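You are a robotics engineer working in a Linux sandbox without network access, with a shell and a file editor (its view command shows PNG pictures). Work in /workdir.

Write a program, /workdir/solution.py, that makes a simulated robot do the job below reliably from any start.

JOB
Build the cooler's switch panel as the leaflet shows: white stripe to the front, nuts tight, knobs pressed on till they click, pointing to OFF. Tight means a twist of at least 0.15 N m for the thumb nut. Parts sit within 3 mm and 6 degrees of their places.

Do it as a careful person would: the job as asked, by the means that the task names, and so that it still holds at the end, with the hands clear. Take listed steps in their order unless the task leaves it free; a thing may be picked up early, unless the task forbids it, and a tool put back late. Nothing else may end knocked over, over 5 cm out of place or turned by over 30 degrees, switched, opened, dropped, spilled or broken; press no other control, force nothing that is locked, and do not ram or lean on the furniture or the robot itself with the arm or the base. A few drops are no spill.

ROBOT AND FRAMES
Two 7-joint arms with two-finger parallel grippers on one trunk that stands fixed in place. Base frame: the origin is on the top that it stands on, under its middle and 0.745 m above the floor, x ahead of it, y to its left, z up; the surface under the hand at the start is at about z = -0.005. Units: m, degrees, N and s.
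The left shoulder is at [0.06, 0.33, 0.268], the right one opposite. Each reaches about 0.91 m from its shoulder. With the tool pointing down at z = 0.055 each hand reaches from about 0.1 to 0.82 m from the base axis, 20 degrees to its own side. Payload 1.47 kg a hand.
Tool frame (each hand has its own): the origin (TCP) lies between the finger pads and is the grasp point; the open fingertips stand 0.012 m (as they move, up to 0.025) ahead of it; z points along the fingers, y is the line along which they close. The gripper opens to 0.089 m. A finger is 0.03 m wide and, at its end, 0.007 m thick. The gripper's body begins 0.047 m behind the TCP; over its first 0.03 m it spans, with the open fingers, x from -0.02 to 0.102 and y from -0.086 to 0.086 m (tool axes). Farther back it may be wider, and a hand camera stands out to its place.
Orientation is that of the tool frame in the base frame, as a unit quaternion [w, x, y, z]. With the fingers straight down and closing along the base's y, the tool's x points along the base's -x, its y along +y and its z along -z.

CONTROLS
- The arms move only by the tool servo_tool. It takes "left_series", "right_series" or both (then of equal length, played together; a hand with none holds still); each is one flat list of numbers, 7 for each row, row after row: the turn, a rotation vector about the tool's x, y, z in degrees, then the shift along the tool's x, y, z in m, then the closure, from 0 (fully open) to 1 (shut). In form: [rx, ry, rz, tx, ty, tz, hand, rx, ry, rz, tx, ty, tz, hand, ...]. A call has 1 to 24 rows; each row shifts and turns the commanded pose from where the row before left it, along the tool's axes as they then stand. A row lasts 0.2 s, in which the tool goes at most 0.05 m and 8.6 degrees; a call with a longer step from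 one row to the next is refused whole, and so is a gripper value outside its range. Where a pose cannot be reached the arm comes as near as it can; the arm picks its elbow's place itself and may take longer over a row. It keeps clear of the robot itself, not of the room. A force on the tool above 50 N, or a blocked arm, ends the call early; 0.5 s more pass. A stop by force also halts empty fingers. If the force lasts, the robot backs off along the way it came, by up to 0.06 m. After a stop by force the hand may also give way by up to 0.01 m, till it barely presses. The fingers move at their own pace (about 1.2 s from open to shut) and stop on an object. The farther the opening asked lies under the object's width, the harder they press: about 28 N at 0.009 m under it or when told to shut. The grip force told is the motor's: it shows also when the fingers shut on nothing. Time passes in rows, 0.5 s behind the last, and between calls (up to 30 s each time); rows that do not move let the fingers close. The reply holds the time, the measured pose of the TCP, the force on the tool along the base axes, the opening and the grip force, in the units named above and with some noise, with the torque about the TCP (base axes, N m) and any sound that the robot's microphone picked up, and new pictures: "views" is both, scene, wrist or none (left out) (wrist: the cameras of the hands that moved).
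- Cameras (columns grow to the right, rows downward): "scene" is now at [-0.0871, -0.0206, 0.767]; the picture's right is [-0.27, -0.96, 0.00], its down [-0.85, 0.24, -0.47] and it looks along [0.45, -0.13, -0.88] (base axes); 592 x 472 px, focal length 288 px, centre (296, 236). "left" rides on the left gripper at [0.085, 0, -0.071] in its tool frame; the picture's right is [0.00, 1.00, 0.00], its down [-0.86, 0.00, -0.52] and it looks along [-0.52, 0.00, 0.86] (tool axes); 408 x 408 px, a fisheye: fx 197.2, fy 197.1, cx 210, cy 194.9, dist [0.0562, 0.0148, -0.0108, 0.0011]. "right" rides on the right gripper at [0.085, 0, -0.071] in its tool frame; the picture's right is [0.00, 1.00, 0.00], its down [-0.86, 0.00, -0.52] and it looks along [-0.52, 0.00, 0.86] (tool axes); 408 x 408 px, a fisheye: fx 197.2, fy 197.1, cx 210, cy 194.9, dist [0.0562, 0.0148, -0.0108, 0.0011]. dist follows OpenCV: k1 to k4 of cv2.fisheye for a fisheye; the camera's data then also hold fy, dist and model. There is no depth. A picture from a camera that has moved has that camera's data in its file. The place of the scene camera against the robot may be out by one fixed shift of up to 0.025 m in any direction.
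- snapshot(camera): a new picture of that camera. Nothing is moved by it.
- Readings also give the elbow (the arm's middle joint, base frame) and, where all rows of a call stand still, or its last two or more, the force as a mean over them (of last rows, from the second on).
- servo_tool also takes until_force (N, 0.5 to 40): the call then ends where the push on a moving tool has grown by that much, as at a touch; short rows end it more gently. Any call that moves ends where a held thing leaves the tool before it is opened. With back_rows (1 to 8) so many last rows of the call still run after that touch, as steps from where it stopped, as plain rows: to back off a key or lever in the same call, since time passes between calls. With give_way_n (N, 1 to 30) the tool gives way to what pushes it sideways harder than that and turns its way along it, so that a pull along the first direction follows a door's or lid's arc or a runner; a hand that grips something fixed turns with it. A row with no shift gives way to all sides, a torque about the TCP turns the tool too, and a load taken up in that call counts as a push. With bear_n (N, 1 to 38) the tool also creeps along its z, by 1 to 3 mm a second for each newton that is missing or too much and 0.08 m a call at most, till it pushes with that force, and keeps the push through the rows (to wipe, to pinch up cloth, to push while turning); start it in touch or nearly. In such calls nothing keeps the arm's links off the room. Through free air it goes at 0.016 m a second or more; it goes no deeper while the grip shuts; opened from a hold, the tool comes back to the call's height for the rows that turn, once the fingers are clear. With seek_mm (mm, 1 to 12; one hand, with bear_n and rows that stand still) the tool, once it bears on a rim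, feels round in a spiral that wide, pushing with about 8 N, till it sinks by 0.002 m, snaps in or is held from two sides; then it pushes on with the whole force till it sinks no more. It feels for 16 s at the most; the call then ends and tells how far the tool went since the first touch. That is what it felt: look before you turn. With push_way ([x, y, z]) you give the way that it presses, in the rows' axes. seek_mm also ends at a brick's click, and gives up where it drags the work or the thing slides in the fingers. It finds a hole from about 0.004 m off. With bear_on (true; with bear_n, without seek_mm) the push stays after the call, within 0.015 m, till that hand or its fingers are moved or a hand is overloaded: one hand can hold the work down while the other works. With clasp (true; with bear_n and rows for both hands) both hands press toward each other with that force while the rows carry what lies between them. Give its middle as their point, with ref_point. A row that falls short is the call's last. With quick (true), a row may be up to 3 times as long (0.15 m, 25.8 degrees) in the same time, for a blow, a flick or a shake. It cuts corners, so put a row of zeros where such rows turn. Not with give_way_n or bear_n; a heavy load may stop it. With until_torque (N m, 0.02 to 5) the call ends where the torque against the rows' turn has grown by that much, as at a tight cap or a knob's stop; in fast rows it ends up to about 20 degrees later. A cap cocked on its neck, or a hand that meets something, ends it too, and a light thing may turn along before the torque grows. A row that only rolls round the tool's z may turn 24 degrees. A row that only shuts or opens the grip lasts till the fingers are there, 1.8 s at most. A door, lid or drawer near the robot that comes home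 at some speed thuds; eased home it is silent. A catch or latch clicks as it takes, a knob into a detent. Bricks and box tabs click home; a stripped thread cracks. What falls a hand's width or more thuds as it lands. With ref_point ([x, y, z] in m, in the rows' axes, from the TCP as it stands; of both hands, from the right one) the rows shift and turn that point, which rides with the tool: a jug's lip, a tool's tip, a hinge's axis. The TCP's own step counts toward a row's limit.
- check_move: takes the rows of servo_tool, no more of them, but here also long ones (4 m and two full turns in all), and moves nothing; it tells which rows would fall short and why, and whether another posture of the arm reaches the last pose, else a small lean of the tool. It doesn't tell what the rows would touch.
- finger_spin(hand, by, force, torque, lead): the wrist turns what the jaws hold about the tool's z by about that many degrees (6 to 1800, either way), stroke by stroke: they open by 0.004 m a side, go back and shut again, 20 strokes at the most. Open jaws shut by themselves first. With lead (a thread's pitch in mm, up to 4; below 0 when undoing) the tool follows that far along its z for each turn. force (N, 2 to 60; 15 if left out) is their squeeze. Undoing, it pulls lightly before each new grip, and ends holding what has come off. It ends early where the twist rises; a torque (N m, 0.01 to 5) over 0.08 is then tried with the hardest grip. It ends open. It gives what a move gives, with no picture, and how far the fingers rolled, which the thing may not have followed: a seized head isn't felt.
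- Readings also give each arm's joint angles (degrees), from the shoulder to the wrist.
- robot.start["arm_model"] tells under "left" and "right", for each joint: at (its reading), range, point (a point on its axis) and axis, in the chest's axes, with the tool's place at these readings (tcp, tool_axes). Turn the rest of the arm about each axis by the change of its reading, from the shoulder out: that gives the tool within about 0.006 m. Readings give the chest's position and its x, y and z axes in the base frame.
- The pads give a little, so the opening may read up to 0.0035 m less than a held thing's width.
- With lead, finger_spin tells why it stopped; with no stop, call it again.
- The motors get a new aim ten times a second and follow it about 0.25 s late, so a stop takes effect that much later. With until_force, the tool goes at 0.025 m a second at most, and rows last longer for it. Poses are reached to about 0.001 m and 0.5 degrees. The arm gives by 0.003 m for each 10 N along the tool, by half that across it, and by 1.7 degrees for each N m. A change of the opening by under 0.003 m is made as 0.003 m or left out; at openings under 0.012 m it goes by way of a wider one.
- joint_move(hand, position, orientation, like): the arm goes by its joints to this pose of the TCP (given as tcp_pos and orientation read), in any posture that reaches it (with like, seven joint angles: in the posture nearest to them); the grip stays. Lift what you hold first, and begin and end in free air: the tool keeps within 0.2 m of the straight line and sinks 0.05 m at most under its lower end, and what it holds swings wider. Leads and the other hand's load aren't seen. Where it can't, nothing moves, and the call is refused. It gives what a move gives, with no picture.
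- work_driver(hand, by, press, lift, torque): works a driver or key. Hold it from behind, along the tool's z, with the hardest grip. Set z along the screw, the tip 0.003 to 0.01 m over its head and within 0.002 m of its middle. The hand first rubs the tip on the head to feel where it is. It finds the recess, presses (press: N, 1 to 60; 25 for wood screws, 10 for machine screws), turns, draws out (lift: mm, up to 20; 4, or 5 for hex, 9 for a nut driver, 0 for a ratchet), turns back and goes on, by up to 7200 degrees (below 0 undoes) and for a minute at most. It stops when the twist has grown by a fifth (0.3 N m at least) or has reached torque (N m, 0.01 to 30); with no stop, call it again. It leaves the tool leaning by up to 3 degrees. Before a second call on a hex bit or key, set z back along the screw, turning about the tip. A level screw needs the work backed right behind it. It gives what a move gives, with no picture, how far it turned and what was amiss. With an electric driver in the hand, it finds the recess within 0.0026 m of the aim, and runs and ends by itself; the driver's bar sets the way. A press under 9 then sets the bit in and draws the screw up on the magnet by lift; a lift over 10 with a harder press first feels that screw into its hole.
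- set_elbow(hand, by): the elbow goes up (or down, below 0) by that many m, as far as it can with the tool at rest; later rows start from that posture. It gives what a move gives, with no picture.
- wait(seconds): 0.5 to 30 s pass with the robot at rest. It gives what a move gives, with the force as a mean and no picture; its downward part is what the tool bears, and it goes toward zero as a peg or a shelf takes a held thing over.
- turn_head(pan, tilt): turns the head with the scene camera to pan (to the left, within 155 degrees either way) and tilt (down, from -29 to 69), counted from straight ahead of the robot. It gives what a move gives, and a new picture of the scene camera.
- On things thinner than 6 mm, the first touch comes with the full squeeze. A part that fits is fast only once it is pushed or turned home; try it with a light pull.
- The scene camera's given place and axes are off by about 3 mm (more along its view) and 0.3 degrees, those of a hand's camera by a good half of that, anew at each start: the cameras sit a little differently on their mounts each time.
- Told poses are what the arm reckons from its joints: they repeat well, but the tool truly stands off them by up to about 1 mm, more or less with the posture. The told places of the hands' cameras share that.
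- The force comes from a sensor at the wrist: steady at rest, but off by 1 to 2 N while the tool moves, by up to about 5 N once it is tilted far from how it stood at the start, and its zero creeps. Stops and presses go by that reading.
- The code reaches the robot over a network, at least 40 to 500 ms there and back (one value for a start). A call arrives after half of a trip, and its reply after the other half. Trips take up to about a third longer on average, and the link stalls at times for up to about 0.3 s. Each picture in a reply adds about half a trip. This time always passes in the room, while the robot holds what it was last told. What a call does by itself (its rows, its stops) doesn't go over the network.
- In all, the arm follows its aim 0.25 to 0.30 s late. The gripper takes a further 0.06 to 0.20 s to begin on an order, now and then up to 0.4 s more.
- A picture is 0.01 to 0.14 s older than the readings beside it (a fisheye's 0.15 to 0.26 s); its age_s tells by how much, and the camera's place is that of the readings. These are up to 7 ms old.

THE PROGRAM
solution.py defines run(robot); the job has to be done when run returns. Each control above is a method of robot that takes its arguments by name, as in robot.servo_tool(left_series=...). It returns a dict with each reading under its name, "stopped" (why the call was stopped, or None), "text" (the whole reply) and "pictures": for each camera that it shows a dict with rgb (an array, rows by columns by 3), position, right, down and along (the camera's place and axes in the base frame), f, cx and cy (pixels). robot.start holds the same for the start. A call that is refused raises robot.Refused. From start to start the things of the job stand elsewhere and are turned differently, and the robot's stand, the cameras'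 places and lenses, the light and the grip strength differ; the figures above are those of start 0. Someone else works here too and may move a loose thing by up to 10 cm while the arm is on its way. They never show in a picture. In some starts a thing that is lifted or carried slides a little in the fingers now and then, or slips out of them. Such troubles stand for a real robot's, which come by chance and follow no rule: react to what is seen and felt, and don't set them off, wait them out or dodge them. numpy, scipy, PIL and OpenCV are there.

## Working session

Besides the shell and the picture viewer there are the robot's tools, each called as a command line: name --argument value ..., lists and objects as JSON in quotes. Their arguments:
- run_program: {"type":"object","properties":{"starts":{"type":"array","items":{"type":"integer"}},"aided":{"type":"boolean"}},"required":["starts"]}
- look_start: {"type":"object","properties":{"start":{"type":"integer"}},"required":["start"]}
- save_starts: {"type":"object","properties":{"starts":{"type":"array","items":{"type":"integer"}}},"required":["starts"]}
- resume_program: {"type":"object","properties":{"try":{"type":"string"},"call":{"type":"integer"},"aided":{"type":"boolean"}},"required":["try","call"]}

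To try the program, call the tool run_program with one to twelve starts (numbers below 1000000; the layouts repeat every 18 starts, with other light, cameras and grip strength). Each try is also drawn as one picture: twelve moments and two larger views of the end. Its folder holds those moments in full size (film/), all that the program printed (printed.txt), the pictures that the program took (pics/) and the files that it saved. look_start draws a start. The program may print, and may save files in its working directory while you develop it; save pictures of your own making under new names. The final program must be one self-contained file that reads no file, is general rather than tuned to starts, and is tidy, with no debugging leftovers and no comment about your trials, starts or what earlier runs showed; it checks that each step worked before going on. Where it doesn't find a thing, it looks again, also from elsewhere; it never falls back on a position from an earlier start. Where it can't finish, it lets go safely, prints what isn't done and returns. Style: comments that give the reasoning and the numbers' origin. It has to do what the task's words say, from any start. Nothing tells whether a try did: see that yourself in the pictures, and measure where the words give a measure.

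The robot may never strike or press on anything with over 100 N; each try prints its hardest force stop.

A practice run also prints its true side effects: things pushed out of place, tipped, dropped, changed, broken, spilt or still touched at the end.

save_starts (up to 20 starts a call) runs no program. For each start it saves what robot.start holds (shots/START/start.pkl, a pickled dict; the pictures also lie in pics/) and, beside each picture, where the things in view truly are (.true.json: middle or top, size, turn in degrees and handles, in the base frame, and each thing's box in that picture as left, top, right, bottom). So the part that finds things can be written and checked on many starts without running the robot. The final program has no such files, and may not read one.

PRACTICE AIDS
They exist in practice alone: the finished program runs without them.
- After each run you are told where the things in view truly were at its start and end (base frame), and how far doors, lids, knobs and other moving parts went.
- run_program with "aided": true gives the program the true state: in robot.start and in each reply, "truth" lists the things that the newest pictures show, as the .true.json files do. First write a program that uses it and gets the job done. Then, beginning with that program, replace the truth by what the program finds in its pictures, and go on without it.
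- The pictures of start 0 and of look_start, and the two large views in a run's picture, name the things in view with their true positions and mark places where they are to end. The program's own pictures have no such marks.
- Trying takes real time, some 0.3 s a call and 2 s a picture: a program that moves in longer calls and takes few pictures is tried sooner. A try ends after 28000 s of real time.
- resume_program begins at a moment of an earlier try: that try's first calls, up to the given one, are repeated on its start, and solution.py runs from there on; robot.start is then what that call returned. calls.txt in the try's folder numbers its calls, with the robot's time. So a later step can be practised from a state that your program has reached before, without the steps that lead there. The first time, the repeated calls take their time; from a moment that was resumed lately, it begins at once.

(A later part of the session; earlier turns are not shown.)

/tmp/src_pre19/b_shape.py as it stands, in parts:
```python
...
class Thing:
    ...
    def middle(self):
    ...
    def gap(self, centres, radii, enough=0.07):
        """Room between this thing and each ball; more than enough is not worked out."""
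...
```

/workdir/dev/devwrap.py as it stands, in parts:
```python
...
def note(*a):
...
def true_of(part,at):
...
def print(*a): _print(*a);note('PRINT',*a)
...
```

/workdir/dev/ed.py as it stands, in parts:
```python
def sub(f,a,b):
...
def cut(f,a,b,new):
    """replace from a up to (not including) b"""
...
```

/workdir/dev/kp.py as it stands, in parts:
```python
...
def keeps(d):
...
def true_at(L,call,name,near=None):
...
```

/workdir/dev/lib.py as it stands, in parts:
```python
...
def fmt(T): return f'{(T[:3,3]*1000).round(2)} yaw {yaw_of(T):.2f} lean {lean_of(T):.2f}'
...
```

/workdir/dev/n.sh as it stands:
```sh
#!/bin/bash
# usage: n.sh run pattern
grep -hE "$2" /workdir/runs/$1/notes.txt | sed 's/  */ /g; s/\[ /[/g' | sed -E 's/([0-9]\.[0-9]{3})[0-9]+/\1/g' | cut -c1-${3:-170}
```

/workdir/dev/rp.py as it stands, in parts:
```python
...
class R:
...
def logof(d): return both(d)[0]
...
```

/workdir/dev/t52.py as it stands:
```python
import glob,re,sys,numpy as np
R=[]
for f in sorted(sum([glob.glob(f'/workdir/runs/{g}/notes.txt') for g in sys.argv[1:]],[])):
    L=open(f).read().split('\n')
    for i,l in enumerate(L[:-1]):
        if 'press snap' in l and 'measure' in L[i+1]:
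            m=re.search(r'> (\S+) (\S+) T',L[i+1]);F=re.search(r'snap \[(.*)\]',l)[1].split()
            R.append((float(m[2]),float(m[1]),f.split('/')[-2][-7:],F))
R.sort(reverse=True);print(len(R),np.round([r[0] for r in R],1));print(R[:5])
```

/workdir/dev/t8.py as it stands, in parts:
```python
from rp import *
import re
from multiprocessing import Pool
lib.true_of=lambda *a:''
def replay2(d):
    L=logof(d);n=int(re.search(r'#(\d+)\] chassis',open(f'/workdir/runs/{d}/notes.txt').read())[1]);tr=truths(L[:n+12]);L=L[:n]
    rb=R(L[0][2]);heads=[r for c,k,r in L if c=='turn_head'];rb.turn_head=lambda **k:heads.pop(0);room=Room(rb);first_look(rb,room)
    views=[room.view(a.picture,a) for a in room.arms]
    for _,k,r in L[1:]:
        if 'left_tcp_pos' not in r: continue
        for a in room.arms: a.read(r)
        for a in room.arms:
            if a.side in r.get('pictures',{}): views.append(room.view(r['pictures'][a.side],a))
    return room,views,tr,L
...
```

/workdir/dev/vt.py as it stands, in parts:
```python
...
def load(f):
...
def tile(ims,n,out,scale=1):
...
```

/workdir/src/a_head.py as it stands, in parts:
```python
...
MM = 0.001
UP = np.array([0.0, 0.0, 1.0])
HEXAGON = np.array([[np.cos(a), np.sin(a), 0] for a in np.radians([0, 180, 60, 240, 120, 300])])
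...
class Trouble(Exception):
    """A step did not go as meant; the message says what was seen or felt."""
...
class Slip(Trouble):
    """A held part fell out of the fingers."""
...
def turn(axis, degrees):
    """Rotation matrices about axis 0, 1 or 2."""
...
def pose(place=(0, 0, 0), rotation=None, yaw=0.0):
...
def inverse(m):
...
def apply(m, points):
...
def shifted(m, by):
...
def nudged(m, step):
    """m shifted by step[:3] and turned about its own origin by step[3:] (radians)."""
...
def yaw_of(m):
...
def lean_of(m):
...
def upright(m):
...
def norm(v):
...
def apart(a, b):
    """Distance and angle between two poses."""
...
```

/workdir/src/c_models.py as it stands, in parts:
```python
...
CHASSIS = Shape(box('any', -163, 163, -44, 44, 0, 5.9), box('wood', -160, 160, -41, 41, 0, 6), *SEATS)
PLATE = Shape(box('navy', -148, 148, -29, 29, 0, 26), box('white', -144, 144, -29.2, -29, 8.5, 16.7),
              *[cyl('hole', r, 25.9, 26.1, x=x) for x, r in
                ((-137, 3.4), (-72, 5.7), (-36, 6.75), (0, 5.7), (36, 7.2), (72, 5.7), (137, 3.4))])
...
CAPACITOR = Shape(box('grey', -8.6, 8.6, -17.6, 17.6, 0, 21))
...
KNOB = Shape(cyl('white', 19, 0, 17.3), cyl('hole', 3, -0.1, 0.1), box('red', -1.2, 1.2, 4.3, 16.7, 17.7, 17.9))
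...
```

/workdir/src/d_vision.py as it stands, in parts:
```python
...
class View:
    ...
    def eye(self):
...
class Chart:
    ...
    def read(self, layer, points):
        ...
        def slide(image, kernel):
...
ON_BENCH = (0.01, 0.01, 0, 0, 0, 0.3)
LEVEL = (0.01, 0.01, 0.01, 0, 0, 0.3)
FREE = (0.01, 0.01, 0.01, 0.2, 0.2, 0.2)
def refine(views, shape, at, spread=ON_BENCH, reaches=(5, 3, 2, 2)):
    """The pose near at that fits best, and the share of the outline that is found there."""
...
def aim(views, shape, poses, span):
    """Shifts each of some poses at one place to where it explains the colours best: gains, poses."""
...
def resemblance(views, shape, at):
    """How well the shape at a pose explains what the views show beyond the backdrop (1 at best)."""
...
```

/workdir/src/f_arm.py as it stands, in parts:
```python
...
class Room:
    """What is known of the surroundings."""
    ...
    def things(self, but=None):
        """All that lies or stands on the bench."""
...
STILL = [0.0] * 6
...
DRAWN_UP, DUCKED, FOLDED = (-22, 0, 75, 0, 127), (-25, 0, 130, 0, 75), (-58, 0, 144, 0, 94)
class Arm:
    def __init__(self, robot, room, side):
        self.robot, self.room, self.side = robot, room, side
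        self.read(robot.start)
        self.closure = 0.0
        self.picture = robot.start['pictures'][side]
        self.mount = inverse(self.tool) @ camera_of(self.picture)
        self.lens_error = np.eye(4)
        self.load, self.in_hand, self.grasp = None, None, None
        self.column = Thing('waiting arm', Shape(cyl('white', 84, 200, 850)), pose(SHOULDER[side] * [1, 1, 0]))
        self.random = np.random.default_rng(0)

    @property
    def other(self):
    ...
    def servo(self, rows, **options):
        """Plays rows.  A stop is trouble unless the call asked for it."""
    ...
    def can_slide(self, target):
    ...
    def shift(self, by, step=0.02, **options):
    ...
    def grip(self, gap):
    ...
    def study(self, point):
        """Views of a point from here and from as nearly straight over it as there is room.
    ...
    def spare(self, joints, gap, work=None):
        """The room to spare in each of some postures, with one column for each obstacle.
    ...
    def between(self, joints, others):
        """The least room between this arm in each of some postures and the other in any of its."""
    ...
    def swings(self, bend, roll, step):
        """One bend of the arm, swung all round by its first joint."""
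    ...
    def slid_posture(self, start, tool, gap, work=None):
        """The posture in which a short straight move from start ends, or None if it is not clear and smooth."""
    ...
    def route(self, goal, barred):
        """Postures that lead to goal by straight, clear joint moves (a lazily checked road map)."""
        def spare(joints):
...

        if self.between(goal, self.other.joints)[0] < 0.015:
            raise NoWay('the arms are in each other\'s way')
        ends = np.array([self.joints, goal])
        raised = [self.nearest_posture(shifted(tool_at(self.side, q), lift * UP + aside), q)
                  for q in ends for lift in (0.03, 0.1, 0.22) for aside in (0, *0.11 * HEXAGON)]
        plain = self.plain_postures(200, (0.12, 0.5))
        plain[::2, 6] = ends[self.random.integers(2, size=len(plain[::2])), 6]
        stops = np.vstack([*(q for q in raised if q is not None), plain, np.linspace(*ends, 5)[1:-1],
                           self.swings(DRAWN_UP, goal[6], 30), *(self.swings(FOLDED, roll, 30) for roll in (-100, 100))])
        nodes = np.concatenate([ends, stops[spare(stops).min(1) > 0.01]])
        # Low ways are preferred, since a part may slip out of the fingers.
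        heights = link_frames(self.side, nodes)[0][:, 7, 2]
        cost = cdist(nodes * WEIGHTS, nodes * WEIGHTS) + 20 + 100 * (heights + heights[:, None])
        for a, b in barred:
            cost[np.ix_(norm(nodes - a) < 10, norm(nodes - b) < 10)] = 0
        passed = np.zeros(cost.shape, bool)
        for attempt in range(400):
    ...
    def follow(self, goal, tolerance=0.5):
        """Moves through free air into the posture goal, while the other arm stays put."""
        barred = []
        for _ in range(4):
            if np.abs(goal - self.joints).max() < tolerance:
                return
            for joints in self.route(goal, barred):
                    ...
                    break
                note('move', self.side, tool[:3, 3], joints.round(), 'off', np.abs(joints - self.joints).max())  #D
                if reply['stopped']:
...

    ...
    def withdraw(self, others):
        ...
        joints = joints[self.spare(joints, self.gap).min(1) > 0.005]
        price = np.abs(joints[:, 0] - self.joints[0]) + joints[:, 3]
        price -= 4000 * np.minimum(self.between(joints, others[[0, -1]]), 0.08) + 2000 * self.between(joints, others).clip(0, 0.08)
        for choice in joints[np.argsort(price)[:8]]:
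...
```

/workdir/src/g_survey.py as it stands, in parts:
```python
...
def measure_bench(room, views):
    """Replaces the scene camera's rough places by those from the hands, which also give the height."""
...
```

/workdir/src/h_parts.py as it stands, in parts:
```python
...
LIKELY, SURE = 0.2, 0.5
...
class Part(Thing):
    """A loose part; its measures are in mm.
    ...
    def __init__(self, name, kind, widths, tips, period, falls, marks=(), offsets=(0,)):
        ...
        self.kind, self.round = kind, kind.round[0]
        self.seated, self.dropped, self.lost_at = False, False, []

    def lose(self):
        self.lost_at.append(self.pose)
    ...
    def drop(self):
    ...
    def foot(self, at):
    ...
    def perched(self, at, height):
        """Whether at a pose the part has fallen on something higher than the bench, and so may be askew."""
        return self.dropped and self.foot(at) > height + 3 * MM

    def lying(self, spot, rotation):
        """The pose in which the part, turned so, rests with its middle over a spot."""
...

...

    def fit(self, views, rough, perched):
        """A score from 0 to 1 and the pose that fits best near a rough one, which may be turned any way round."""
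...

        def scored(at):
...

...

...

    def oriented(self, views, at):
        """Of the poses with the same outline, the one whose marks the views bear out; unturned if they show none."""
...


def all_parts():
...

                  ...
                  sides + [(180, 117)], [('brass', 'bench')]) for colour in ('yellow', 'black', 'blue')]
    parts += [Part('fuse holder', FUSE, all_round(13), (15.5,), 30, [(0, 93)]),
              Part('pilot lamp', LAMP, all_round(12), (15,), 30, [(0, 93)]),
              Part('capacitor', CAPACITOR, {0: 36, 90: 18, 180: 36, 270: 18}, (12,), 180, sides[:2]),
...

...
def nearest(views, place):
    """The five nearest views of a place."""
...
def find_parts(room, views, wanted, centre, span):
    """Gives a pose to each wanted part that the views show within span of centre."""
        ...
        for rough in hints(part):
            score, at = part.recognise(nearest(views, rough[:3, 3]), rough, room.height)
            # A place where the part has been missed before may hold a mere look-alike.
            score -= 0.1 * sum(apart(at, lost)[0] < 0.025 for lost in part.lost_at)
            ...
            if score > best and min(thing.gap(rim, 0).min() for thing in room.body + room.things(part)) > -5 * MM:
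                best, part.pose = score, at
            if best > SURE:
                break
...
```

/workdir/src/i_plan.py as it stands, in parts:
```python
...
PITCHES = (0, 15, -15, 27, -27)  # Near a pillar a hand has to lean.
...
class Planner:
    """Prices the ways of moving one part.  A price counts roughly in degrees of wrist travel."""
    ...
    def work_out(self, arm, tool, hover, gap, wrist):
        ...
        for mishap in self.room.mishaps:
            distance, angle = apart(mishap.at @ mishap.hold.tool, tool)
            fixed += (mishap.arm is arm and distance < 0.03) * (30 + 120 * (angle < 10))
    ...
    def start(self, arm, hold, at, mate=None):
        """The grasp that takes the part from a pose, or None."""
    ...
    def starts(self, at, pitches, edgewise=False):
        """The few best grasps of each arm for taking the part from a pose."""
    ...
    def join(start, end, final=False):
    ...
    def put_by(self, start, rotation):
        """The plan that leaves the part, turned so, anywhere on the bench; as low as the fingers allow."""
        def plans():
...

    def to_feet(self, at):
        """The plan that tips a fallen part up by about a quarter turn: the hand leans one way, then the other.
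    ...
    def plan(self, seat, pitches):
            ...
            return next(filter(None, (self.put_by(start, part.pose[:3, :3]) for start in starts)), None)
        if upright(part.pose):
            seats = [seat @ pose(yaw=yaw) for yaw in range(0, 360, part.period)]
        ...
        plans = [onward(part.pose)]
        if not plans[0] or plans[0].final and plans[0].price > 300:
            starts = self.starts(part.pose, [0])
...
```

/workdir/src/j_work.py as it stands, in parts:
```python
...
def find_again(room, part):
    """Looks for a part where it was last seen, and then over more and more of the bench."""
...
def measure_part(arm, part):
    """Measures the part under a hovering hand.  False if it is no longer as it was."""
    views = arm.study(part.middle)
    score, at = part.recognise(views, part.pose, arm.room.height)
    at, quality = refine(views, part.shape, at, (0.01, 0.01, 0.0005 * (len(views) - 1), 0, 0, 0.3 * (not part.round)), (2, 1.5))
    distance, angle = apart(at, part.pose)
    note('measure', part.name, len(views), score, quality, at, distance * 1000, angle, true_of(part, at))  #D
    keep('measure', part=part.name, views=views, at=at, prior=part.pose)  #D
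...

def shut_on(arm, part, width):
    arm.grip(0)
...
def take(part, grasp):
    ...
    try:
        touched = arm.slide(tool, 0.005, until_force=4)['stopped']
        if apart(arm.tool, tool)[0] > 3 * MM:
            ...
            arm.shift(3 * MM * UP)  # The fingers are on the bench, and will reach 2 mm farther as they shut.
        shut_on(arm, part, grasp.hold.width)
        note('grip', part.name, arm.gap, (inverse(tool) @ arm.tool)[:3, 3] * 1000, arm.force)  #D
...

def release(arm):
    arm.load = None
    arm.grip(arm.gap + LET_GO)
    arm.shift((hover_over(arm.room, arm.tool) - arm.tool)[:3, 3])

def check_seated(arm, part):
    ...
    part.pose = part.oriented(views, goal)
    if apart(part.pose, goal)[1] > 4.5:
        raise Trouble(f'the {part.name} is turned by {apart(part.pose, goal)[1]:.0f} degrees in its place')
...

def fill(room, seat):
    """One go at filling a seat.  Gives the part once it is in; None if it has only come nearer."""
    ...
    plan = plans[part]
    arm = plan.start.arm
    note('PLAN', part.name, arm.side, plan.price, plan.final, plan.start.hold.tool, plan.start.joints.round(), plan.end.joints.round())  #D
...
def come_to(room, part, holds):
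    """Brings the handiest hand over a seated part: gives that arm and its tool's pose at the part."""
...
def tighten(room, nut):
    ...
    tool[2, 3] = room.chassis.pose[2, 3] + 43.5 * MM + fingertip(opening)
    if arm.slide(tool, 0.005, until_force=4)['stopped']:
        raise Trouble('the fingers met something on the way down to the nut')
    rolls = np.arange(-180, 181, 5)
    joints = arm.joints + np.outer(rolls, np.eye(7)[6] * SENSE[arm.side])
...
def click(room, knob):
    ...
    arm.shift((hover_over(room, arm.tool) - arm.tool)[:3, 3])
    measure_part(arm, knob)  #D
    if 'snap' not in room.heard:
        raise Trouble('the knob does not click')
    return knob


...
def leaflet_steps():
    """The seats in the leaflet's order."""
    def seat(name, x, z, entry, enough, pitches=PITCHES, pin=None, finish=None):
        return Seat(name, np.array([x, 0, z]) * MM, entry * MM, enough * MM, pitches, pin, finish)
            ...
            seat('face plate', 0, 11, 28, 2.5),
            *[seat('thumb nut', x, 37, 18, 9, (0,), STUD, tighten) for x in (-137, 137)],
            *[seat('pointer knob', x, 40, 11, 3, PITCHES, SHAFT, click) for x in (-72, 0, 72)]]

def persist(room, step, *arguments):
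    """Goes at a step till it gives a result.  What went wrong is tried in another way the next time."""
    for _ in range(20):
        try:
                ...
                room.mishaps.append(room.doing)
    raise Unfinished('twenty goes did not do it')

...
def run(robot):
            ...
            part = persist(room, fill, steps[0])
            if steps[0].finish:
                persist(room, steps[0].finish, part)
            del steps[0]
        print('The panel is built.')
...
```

```bash
cd /workdir/dev && ./n.sh 021_start79 'PRINT|measure|grip|touch|found y|seat|seek' 130 | awk -F'[#\\]]' '$2>130' | head -16; cat > /tmp/v.py <<'E'
import sys;sys.path.insert(0,'/workdir/dev')
from kp import *
L,K=keeps('021_start79');S=[k for k in K if k['tag'] in('seat','stuck')]
tile([cv2.resize(S[i]['views'][j].picture['rgb'][:330],None,fx=1.1,fy=1.1) for i,j in((0,0),(1,0),(-1,0))],3,'/tmp/a.png')
E
python /tmp/v.py
```

```text
[349/733#136] measure yellow switch 2 0.388 0.545 <[342.3 -220.5 25.5] y58.7 l90.0> 5.705 93.19 T[4.8 5.0 -14.5 y58.3 l90]
[363/763#142] measure yellow switch 2 0.346 0.443 <[341.4 -219.2 22. ] y58.1 l90.0> 3.884 0.648 T[5.6 3.4 -11.0 y58.9 l90]
[375/770#147] grip yellow switch 0.033 [0.725 2.87 -0.290] [-3.2 -2.6 -0.1]
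[382/779#153] PRINT Trying again: the yellow switch slipped out of the fingers.
[401/815#163] found yellow switch 0.610 <[77.9 59.3 19.4] y-3.2 l117.0> T[-0.7 0.8 -35.4 y-2.8 l117]
[432/896#170] measure yellow switch 2 0.585 0.801 <[77.3 60.3 19.4] y-6.4 l117.0> 1.151 3.215 T[-1.1 -0.2 -35.4 y0.4 l117]
[443/902#175] grip yellow switch 0.029 [0.028 0.040 0.646 ] [0.2 0.3 0.2]
[458/915#186] touch 3 [-0.436 -0.608 13.122] [0.2 0.1 0.4] T[-0.1 0.5 -35.5 y-0.8 l117]
[460/918#187] touch 8 [-0.236 -0.108 13.122] [-0.1 0.4 0.5] T[-0.3 -0.0 -35.5 y-0.8 l117]
[461/919#188] PRINT Trying again: the yellow switch stops 13 mm too high.
[473/930#195] touch 3 [-0.03 -0.271 0.222] [0.3 0.3 0.3] T[-1.0 -0.1 -35.7 y0.1 l117]
[498/1007#203] measure yellow switch 2 0.616 0.752 <[238. 153. 19.1] y-3.3 l117.0> 1.508 0.120 T[-0.9 1.1 -35.1 y0.3 l117]
[509/1012#208] grip yellow switch 0.029 [-0.068 -0.325 -0.423 ] [0.2 0.2 0.1]
[524/1027#218] touch 3 [-0.385 -1.118 12.357] [0. 0.6 0.4] T[0.7 0.1 -34.8 y-0.3 l116]
[526/1029#219] touch 8 [0.014 -0.718 12.357] [0.1 0.4 0.8] T[0.3 -0.3 -34.8 y-0.3 l116]
[527/1031#220] PRINT Trying again: the yellow switch stops 12 mm too high.
```

View /tmp/a.png

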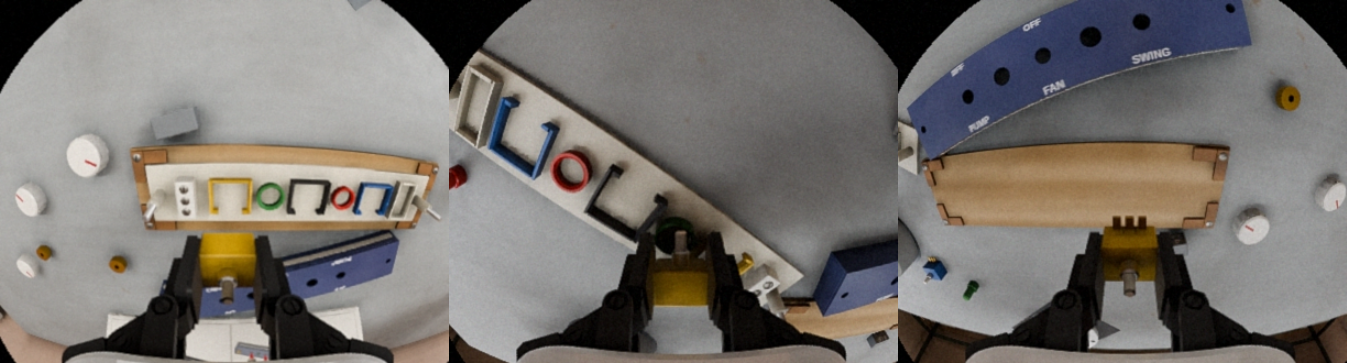

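```bash
cd /workdir/dev && python - <<'E'
import re
s=open('t8.py').read();i=s.index('def replay2');j=s.index('def one')
open('rp.py','a').write('\nimport re\nlib.true_of=lambda *a:""\n'+s[i:j]+'''def room_at(d,call):
    room,views,tr,_=replay2(d);measure_bench(room,views);L=logof(d)
    r=next(r for _,_,r in L[:call][::-1] if 'left_tcp_pos' in r)
    for a in room.arms: a.read(r)
    return room,L
''')
open('t8.py','w').write(s[:i]+s[j:])
E
cat > /tmp/v.py <<'E'
import sys;sys.path.insert(0,'/workdir/dev')
from rp import *
room,L=room_at('021_start70',140);a=room.arms[1];g=np.array([45.,-10,1,148,0,42,-44])
print(a.joints,a.other.joints,fmt(a.tool));print([t.name for t in room.things()+room.body]);W=np.linspace(a.joints,g,8)
print(np.c_[a.spare(W,a.gap),a.between(W,a.other.joints)].round(3))
E
python /tmp/v.py; grep -c "no clear" ../runs/02*/printed.txt | grep -v ":0"; ./n.sh 021_start70 'PLAN|PRINT|move r' 170 | grep -B2 'no clear' | grep -v PRINT| cut -c1-150 | tail -22
```

```text
[132.4 -24.9   1.  129.9   0.4  75.1 -76.1] [ 76.6 -22.1   3.   75.    1.4 126.9 142.5] [-181.8  -76.1  295.4] yaw -150.68 lean 179.89
['leaflet', 'chassis', 'pillar', 'pillar', 'mast', 'pole']
[[ 0.275  0.406  0.503  0.315  0.065  0.16   0.021  0.073  0.304  0.132  0.197]
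 [ 0.249  0.42   0.418  0.228  0.066  0.124 -0.05   0.073  0.225  0.126  0.166]
 [ 0.223  0.432  0.33   0.168  0.067  0.098 -0.051  0.074  0.161  0.121  0.135]
 [ 0.197  0.411  0.248  0.149  0.068  0.072 -0.006  0.076  0.141  0.116  0.114]
 [ 0.171  0.326  0.186  0.135  0.069  0.056  0.055  0.079  0.128  0.11   0.126]
 [ 0.145  0.239  0.138  0.135  0.07   0.079  0.071  0.07   0.128  0.105  0.162]
 [ 0.12   0.153  0.124  0.185  0.07   0.128  0.083  0.071  0.171  0.099  0.221]
 [ 0.096  0.072  0.151  0.273  0.071  0.174  0.12   0.081  0.258  0.093  0.259]]
../runs/021_start67/printed.txt:3
../runs/021_start69/printed.txt:1
../runs/021_start70/printed.txt:12
[249/397#137] PLAN black switch right 60.83 True <[0. 0. 35.1] y-180.0 l180.0> [45. -10. 1. 148. 0. 42. -44.] [62. 45. 1. 70. -1. 65. 16.]
--
[380/586#233] PLAN fuse holder right 82.58 False <[0. 0. 40.6] y60.0 l180.0> [62. 37. 1. 84. -1. 59. 16.] [18. -9. 4. 148. 1. 42. 123.]
--
[518/746#318] PLAN pilot lamp right 214.6 False <[-0. 24.8 25.9] y-90.0 l117.0> [68. 38. 4. 94. 18. 20. 147.] [126. 42. -72. 138. -20. 58. 126.]
--
[650/979#408] PLAN capacitor left 141.3 False <[23.9 -0. 16.5] y-65.6 l90.0> [-16. -9. 14. 147. 3. 42. 44.] [55. 9. 3. 126. -1. 45. 16.]
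[709/1029#432] PLAN capacitor right 254.9 False <[22.6 -0. 20.9] y180.0 l120.0> [161. 28. -93. 141. -1. 50. -72.] [146. 49. -87. 156. -19. 34. 115.]
--
[826/1175#511] PLAN face plate right 16.53 False <[0. 0. 30.4] y180.0 l180.0> [61. 46. 3. 67. -3. 66. 16.] [47. 32. 4. 92. -3. 56. 4.]
--
[1282/1702#767] PLAN pointer knob left 84.58 True <[0. 0. 27.8] y-165.0 l180.0> [92. -18. -19. 155. -9. 43. 127.] [-5. -14. 7. 151. 3. 43. 63.]
[1378/1816#828] PLAN pointer knob right 139 True <[0. 0. 32.3] y135.0 l180.0> [86. 12. -3. 122. 1. 46. 20.] [64. 45. -1. 69. 1. 66. 60.]
--
[1422/1859#851] PLAN pointer knob right 174.9 True <[0. 0. 32.3] y-135.0 l180.0> [82. 12. 2. 122. -1. 46. -69.] [61. 45. 4. 69. -3. 67. -28.]
[1428/1868#853] PLAN pointer knob right 219 True <[0. 0. 32.3] y-105.0 l180.0> [86. 12. -3. 122. 1. 46. -100.] [64. 45. -1. 69. 1. 66. -60.]
[1433/1877#854] PLAN pointer knob right 244.5 True <[0. 0. 27.8] y45.0 l180.0> [82. 12. 2. 122. -1. 46. 111.] [67. 45. -6. 69. 5. 66. 148.]
--
[1447/1892#857] move right [-0.232 -0.137 0.295] [147. -25. 0. 130. 0. 75. -76.] off 3.5
[1560/2070#924] PLAN pointer knob right 27.55 True <[0. 0. 27.8] y165.0 l180.0> [55. 31. 1. 94. -1. 55. 16.] [66. 30. -1. 94. 1. 56. 32.]
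[1587/2092#926] PLAN pointer knob right 68.35 True <[0. 0. 27.8] y-165.0 l180.0> [59. 31. -4. 94. 2. 55. -16.] [62. 30. 4. 94. -3. 56. 4.]
[1592/2101#927] PLAN pointer knob right 124.5 True <[0. 0. 27.8] y-135.0 l180.0> [55. 31. 1. 94. -1. 55. -44.] [66. 30. -1. 94. 1. 56. -28.]
```

```bash
cd /workdir/dev && ./n.sh 021_start70 'move r' 170 | awk -F'[#\\]]' '$2>80 && $2<140' | tail -12; cat >> /tmp/v.py <<'E'
print(a.gap)
for roll in (-100,100):
    S=a.swings(FOLDED,roll,15);S=S[S[:,0]>30];print(S[:,0].round());sp=a.spare(S,a.gap);print(sp.min(1).round(3),sp.argmin(1),a.between(S,a.other.joints).round(2))
for i in range(3):
    try: print(a.route(g,[]).round())
    except NoWay as e: print(e)
E
python /tmp/v.py | tail -n +11
```

```text
[166/293#84] move right [0.303 0.341 0.115 ] [68. 65. 5. 35. -5. 80. 72.] off 1.449
[186/319#95] move right [0.323 -0.073 0.115 ] [46. -9. -1. 147. -0. 42. -75.] off 0.984
[204/341#108] move right [0.115 -0.146 0.322] [73. -58. 0. 144. 0. 94. -76.] off 0.5
[225/369#121] move right [0.060 -0.241 0.352] [74. -76. 4. 142. 4. 114. -72.] off 0.469
[227/371#122] move right [-0.014 -0.106 0.128] [108. -43. 0. 170. 0. 53. -65.] off 1.3
[229/373#123] move right [-0.175 -0.146 0.126] [142. -25. 0. 159. 0. 46. -76.] off 2.8
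[230/374#124] move right [-0.181 -0.076 0.295] [134. -25. 0. 130. 0. 75. -76.] off 1.2
0.042
[ 42.  57.  72.  87. 102. 117. 132. 147. 162.]
[ 0.041  0.041  0.041  0.019 -0.008 -0.021 -0.019 -0.02  -0.01 ] [4 4 4 7 7 7 7 7 7] [0.23 0.19 0.16 0.14 0.15 0.19 0.23 0.25 0.27]
[ 42.  57.  72.  87. 102. 117. 132. 147. 162.]
[ 0.041  0.041  0.041  0.019 -0.008 -0.021 -0.019 -0.02  -0.01 ] [4 4 4 7 7 7 7 7 7] [0.23 0.19 0.16 0.14 0.15 0.19 0.23 0.25 0.27]
the right arm has no clear way
the right arm has no clear way
the right arm has no clear way
```

```bash
cd /workdir/dev && cat > /tmp/e.py <<'E'
import sys,re;sys.path.insert(0,'/workdir/dev')
from ed import *
sub('f_arm.py',"        self.random = np.random.default_rng(0)\n","        self.random, self.trail = np.random.default_rng(0), []\n")
sub('f_arm.py',"plain, np.linspace(*ends, 5)[1:-1],\n","plain, np.linspace(*ends, 5)[1:-1], *self.trail[-10:],\n")
sub('f_arm.py',"                note('move', self.side","                self.trail.append(joints)  # The way in through a narrow passage is also the way out.\n                note('move', self.side")
sub('f_arm.py',"        price = np.abs(joints[:, 0] - self.joints[0]) + joints[:, 3]\n","        price = np.abs(joints[:, 0] - self.joints[0]) + joints[:, 3] + 150 * (joints[:, 0] > 105)  # That is behind the mast.\n")
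cut('h_parts.py',"    def fit(self, views","    def oriented(self",'''    def scored(self, views, rough, spread=ON_BENCH):
        """A score from 0 to 1 and the pose whose outline fits the edges next to a rough pose."""
        if self.round and lean_of(rough) < 1:
            spread = spread[:5] + (0,)
        at, quality = refine(views, self.shape, rough, spread, (3, 2, 2))
        # The capacitor has next to no colour of its own, so good edges alone will do for it.
        return quality * max(resemblance(views, self.shape, at), quality * (self.kind is CAPACITOR)), at

    def turned(self, at, rotation):
        """A pose turned about the part's middle."""
        pivot = pose(apply(at, self.shape.middle))
        return pivot @ pose(rotation=rotation) @ inverse(pivot) @ at

    def fit(self, views, rough, spread):
        """Like scored, from a pose that may be 18 mm off and turned any way round."""
        half = self.period // 2 if upright(rough) else 180
        yaws = [0] if self.round and upright(rough) else range(-7, 8) if self.kind is PLATE else range(-half, half, 15)
        gains, poses = aim(views, self.shape, [self.turned(rough, turn(2, yaw)) for yaw in yaws], 0.018)
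        crests = [i for i in np.argsort(-gains) if gains[i] >= max(gains[i - 1], np.roll(gains, -1)[i])]
        best = max((self.scored(views, at, spread) for at in [rough] + [poses[i] for i in crests[:4]]), key=first)
        if LIKELY / 3 < best[0] < SURE:
            # Faint colours aim poorly, so the edges get a chance from some places nearby.
            best = max(best, *(self.scored(views, shifted(best[1], 4 * MM * way), spread) for way in HEXAGON), key=first)
        return best

    def askew(self, views, best):
        """Tilts a fit in steps of 20 degrees for as long as its score grows."""
        while True:
            tilts = Rotation.from_rotvec(20 * HEXAGON, degrees=True).as_matrix()
            better = max((self.scored(views, self.turned(best[1], tilt), FREE) for tilt in tilts), key=first)
            if better[0] < best[0] + 0.03:
                return best
            best = better

    def recognise(self, views, rough, perched=False):
        """Like fit, but a part that has been dropped may lie on any side, and its marks tell which way round it is."""
        spot = np.append(apply(rough, self.shape.middle)[:2], self.foot(rough))
        others = [self.lying(spot, rotation) for rotation in [np.eye(3)] + self.falls
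                  if self.dropped and norm(rotation[2] - rough[2, :3]) > 0.1]
        fits = [self.fit(views, start, LEVEL if perched else ON_BENCH) for start in [rough] + others]
        if perched:
            fits = [self.askew(views, fit) if fit[0] > LIKELY / 2 else fit for fit in fits]
        score, at = max(fits, key=first)
        return score, self.oriented(views, at)

''')
sub('h_parts.py',"rough, room.height)\n","rough, part.perched(rough, room.height))\n")
cut('h_parts.py','''        """Whether at a pose the part has fallen''',"    def lying(self",'''        """Whether at a pose the part has fallen on something, rather than flat on the bench."""
        flat = min(norm(rotation[2] - at[2, :3]) for rotation in [np.eye(3)] + self.falls) < 0.1
        return self.dropped and not (flat and self.foot(at) < height + 3 * MM)

''')
sub('h_parts.py',"[(0, 93)]),\n              Part('pilot","[(0, 98)]),\n              Part('pilot")
sub('h_parts.py',"[(0, 93)])","[(0, 97)])")
sub('i_plan.py',"        if not plans[0] or plans[0].final and plans[0].price > 300:","        if not plans[0] or plans[0].price > (300 if plans[0].final else 450):")
sub('j_work.py',"range(20):","range(40):");sub('j_work.py',"twenty goes","forty goes")
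E
python /tmp/e.py; grep -n "perched" ../src/*.py | cut -c1-170
```

```text
../src/h_parts.py:43:    def perched(self, at, height):
../src/h_parts.py:108:    def recognise(self, views, rough, perched=False):
../src/h_parts.py:113:        fits = [self.fit(views, start, LEVEL if perched else ON_BENCH) for start in [rough] + others]
../src/h_parts.py:114:        if perched:
../src/h_parts.py:209:            score, at = part.recognise(nearest(views, rough[:3, 3]), rough, part.perched(rough, room.height))
../src/i_plan.py:151:        if part.perched(part.pose, self.room.height):
../src/j_work.py:50:    if abs(arm.gap - width) > (width / 2 if part.perched(part.pose, arm.room.height) else 2 * MM):
```

```bash
cd /workdir/dev && cat > /tmp/e.py <<'E'
import sys,re;sys.path.insert(0,'/workdir/dev')
from ed import *
cut('h_parts.py',"    def perched(self","    def lying(self",'''    def lies_flat(self, at, height):
        """Whether at a pose the part rests on a bench of that height alone."""
        stable = min(norm(rotation[2] - at[2, :3]) for rotation in [np.eye(3)] + self.falls) < 0.02
        return stable and abs(self.foot(at) - height) < 2 * MM

''')
sub('h_parts.py',"        self.seated, self.dropped, self.lost_at = False, False, []\n","        self.seated, self.dropped, self.lost_at = False, False, []\n        self.perched = False  # Whether it has fallen on something, so that its pose is known only roughly.\n")
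sub('h_parts.py',"part.perched(rough, room.height))","not part.lies_flat(rough, room.height))")
sub('h_parts.py',"                best, part.pose = score, at\n","                best, part.pose, part.perched = score, at, not part.lies_flat(at, room.height)\n")
sub('j_work.py',"part.perched(part.pose, arm.room.height) else","part.perched or not upright(part.pose) else")
cut('j_work.py',"    score, at = part.recognise(views, part.pose, arm.room.height)","    distance, angle = apart",'''    if part.perched:
        score, at = part.scored(views, part.pose)  # Two views don't tell anew how it lies.
    else:
        score, at = part.recognise(views, part.pose)
        at = refine(views, part.shape, at, (0.01, 0.01, 0.0005 * (len(views) - 1), 0, 0, 0.3 * (not part.round)), (2, 1.5))[0]
''')
sub('j_work.py',"len(views), score, quality, at,","len(views), score, 0, at,")
sub('j_work.py',"    release(arm)\n\n\ndef free_hands","    part.perched = False\n    release(arm)\n\n\ndef free_hands")
cut('i_plan.py',"        if part.perched(","        if upright(part.pose):","        if part.perched:\n            return self.aside()\n")
sub('i_plan.py',"    def to_feet(self, at):",'''    def aside(self):
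        """The plan that moves the part, as it lies, to a free spot of the bench."""
        at = self.part.pose
        return next(filter(None, (self.put_by(start, at[:3, :3]) for start in sorted(self.starts(at, PITCHES, True), key=first))), None)

    def to_feet(self, at):''')
cut('j_work.py',"def fill(room, seat):","    arm = plan.start.arm",'''def next_move(room, seat):
    """The part to move next for the sake of a seat, and the plan for that."""
    loose = [part for part in room.parts if not part.seated]
    fitting = [part for part in loose if part.name == seat.name]
    if all(part.pose is None for part in fitting):
        find_again(room, fitting[0])
    for part in fitting:
        if part.pose is None and part.dropped:  # It may lie in the way of its twins.
            find_again(room, part)
    found = [part for part in fitting if part.pose is not None]
    found = [part for part in found if part.perched] or found
    plans = {part: Planner(room, part).plan(room.chassis.pose @ pose(seat.place), seat.pitches) for part in found}
    if not any(plans.values()):
        # It may be hemmed in by another loose part.
        plans = {part: Planner(room, part).aside() for part in loose
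                 if part not in found and part.pose is not None and part.gap(found[0].middle[None], 0.04) < 0}
    if not any(plans.values()):
        for part in found:
            part.lose()
        raise Trouble(f'no hand can bring what looks like the {seat.name} to its seat')
    return min(((part, plan) for part, plan in plans.items() if plan), key=lambda move: move[1].price)


def fill(room, seat):
    """One go at filling a seat.  Gives the part once it is in; None if it has only come nearer."""
    part, plan = next_move(room, seat)
    at = room.chassis.pose @ pose(seat.place)
''')
E
python /tmp/e.py; cat > t55.py <<'E'
from kp import *
from multiprocessing import Pool
def one(a):
    d,c=a.split(':');L,K=keeps(d);k=next(k for k in K if k['call']>int(c) and k['tag']=='search')
    room=Room(R(L[0][2]));room.height=k['height'];V=k['views'];NB=V[0].neighbours;room.chassis.pose=NB[0].pose;room.chassis.shape=CHASSIS
    for p,n in zip(room.parts,NB[1:]): p.pose=n.pose
    for v in V: v.neighbours=[room.chassis,*room.parts,*room.footplates,*room.body[:3]]
    p=next(p for p in room.parts if p.name==k['part'] and p.pose is None);p.dropped=True;p.lost_at=[shifted(room.chassis.pose,0.1*UP)]
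    t0=time.time();find_parts(room,V,[p],k['at'][:3,3],k['radius']+0.04);t=true_at(L,k['call'],k['part'],k['at'][:3,3])
    return f"{a[-6:]} {p.name[:5]} {time.time()-t0:.0f}s "+('none' if p.pose is None else f"{p.scored(nearest(V,p.pose[:3,3]),p.pose)[0]:.2f} {'P' if p.perched else '-'} l{lean_of(p.pose):.0f}/{t.get('tilt')} d{1000*norm((t['centre']-p.middle)[:2]):.1f} z{1000*(t['foot_top_z'][0]-p.foot(p.pose)):.1f}")
A=[f'021_start{a}' for a in '67:78 67:341 69:243 69:332 70:396 70:499 71:42 72:43 72:157 73:97 73:269 74:39 75:140 75:352 77:322 77:541 78:162 79:50'.split()]
with Pool(2) as P: print('\n'.join(P.map(one,sys.argv[1:] or A,1)))
E
OMP_NUM_THREADS=1 OPENBLAS_NUM_THREADS=1 timeout 570 python t55.py
```

```text
t67:78 black 6s 0.58 - l90/90 d0.7 z1.0
67:341 fuse  17s 0.24 P l98/98 d3.9 z-18.5
69:243 pilot 1s 0.65 - l97/97 d1.0 z-3.7
69:332 capac 1s 0.61 - l90/90 d2.0 z1.3
70:396 capac 21s 0.51 P l69/0 d1.8 z5.8
70:499 face  5s 0.56 P l0/0 d0.6 z0.4
t71:42 yello 43s 0.49 P l93/95 d0.5 z-1.7
t72:43 yello 24s 0.58 P l89/90 d0.8 z1.2
72:157 black 16s 0.56 P l17/17 d1.1 z2.4
t73:97 black 86s 0.47 P l108/109 d1.1 z-12.6
73:269 fuse  23s 0.46 - l98/98 d0.6 z-3.9
t74:39 yello 42s 0.48 P l118/117 d1.3 z-15.1
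75:140 blue  40s 0.48 P l25/25 d0.9 z-1.0
75:352 pilot 8s 0.63 P l87/51 d0.8 z-2.0
77:322 capac 17s 0.52 P l3/0 d2.0 z4.5
77:541 thumb 1s 0.73 - l90/90 d1.7 z-3.0
78:162 fuse  10s 0.60 P l120/116 d1.0 z-2.5
t79:50 yello 35s 0.43 P l90/90 d0.8 z0.3
```

```bash
cd /workdir/dev && python t52.py '021*'; python - <<'E'
import sys;sys.path.insert(0,'/workdir/dev')
from rp import *
L=logof('020_start59')
for i in (569,591):
    r=next(r for _,_,r in L[:i][::-1] if r.get('truth'))
    print([(t['name'][:6],t['yaw'],np.round(t['centre'],4).tolist()) for t in r['truth'] if norm(np.array(t['centre'][:2])-[0.33,-0.226])<0.02])
print([t for t in r['truth'] if 'knob' in t['name']][0])
E
```

```text
7 [0.6 0.3 0.2 0.2 0.2 0.1 0.1]
[(0.5517, 0.5908, 'start77', ['-0.7', '2.7', '27.2']), (0.2598, 0.7406, 'start77', ['-1.7', '2.7', '17.3']), (0.2316, 0.9209, 'start69', ['-1.4', '3.4', '25.2']), (0.1683, 1.259, 'start77', ['-3.5', '-2.1', '26.4']), (0.1567, 1.145, 'start70', ['-3.4', '2.4', '25.7'])]
[('black ', -44.0, [0.333, -0.224, 0.029]), ('face p', -44.0, [0.33, -0.227, 0.022]), ('pointe', -44.0, [0.33, -0.227, 0.048]), ('panel ', -44.0, [0.33, -0.227, 0.028])]
[('black ', -44.0, [0.33, -0.224, 0.029]), ('face p', -44.0, [0.329, -0.227, 0.022]), ('pointe', -48.0, [0.328, -0.227, 0.047]), ('panel ', -44.0, [0.328, -0.227, 0.028])]
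{'name': 'pointer knob', 'centre': [0.393, -0.401, 0.007], 'size': [0.039, 0.039, 0.018], 'yaw': -11.0, 'tilt': 0, 'foot_top_z': [-0.002, 0.016]}
```

```bash
cd /workdir/dev && cat > /tmp/e.py <<'E'
import sys,re;sys.path.insert(0,'/workdir/dev')
from ed import *
sub('j_work.py',"goal)[1] > 4.5:","goal)[1] > 20:")
sub('j_work.py','''    measure_part(arm, knob)  #D
    if 'snap' not in room.heard:
        raise Trouble('the knob does not click')
    return knob
''','''    knob.pose = knob.oriented(arm.study(knob.middle), knob.pose)
    note('clicked', yaw_of(inverse(room.chassis.pose) @ knob.pose), true_of(knob, knob.pose))  #D
    if 'snap' not in room.heard:
        raise Trouble('the knob does not click')
    return knob


def point_to_off(room, knob):
    """Turns a knob back to OFF, towards the plate's back, if it is seen off by half of the 6 degrees allowed."""
    def error():
        return yaw_of(inverse(room.chassis.pose) @ knob.pose)

    if abs(error()) < 3:
        return knob
    holds = list(knob.holds(PITCHES))
    arm, tool = come_to(room, knob, holds)
    get_down(arm, knob, tool)
    shut_on(arm, knob, holds[0].width)
    goal = knob.pose @ pose(yaw=-error())
    arm.slide(goal @ inverse(knob.pose) @ arm.tool)
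    note('twisted', error(), arm.twist, arm.force, room.heard)  #D
    release(arm)
    knob.pose = knob.oriented(arm.study(knob.middle), goal)
    note('pointed', error(), true_of(knob, knob.pose))  #D
    return None
''')
cut('j_work.py',"        touched = arm.slide(tool, 0.005","        shut_on(arm, part, grasp.hold.width)","        get_down(arm, part, tool)\n")
sub('j_work.py',"def shut_on(arm",'''def get_down(arm, part, tool):
    """Brings the open fingers gently round a part."""
    touched = arm.slide(tool, 0.005, until_force=4)['stopped']
    if apart(arm.tool, tool)[0] > 3 * MM:
        note('short', touched, (inverse(tool) @ arm.tool)[:3, 3] * 1000, arm.joints, true_of(part, part.pose))  #D
        raise Trouble(f'the hand does not get down to the {part.name}')
    if touched:
        arm.shift(3 * MM * UP)  # The fingers touch bottom, and will reach 2 mm farther as they shut.


def shut_on(arm''')
sub('j_work.py','''    if arm.slide(tool, 0.005, until_force=4)['stopped']:
        raise Trouble('the fingers met something on the way down to the nut')
''',"    get_down(arm, nut, tool)\n")
sub('j_work.py',"pin=None, finish=None)","pin=None, finish=())")
sub('j_work.py',"STUD, tighten)","STUD, [tighten])")
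sub('j_work.py',"SHAFT, click)","SHAFT, [point_to_off, click, point_to_off])")
sub('j_work.py','''            if steps[0].finish:
                persist(room, steps[0].finish, part)
''','''            for step in steps[0].finish:
                persist(room, step, part)
''')
E
python /tmp/e.py; cat > drop.py <<'E'


# ---- development only: let go of parts on purpose to practise the recovery
_lower=lower;_DR={};_take=take;_pto=point_to_off
def _init(room):
    if not _DR:
        _DR['rng']=rng=np.random.default_rng(int(abs(room.chassis.pose[0,3])*1e7));o=[room.parts[i] for i in rng.permutation(12)]
        _DR['todo']=[p for p in o[:NDROP] if p.kind is not PLATE];_DR['bench']=o[NDROP:NDROP+NBENCH];_DR['knobs']=[5,-5,0]
def _letgo(arm):
    part=arm.load;note('LETGO',part.name,arm.tool);arm.load=None
    arm.grip(arm.gap+0.006);arm.servo([STILL]*3);arm.grip(0);part.drop();raise Slip(f'(test) {part.name}')
def take(part,grasp):
    _take(part,grasp);arm=grasp.arm;_init(arm.room)
    if part in _DR['bench']:
        _DR['bench'].remove(part);t=nudged(arm.tool,np.r_[0,0,0.03,_DR['rng'].normal(size=2)*0.25*(part.kind is not PLATE),0])
        if arm.slid_posture(arm.joints,t,arm.gap) is not None and arm.can_slide(t): arm.slide(t)
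        _letgo(arm)
def point_to_off(room,knob):
    if len(_DR['knobs'])==2 and 'snap' not in room.heard: return knob
    return _pto(room,knob)
def lower(arm,goal,entry,enough,feel=False):
    room=arm.room
    if feel and arm.load in _DR['todo']:
        rng=_DR['rng'];_DR['todo'].remove(arm.load)
        t=shifted(arm.tool,room.chassis.pose[:3,:3]@(rng.normal(size=3)*[0.025,0.012,0]*rng.choice([0.15,1,1])))
        if arm.slid_posture(arm.joints,t,arm.gap) is not None and arm.can_slide(t): arm.slide(t)
        _letgo(arm)
    if feel and arm.load.kind is KNOB and _DR['knobs']: goal=goal@pose(yaw=_DR['knobs'].pop(0))
    return _lower(arm,goal,entry,enough,feel)
NDROP=2;NBENCH=3
E
cat >> devwrap.py <<'E'
def print(*a):
    note('PRINT',*a)
    if not str(a[0]).startswith('Trying'): _print(*[str(x)[:1300].split('Not done')[0] for x in a])
E
cd /workdir; dev/mk.sh dev/drop.py
```

```text
2145 solution.py
```

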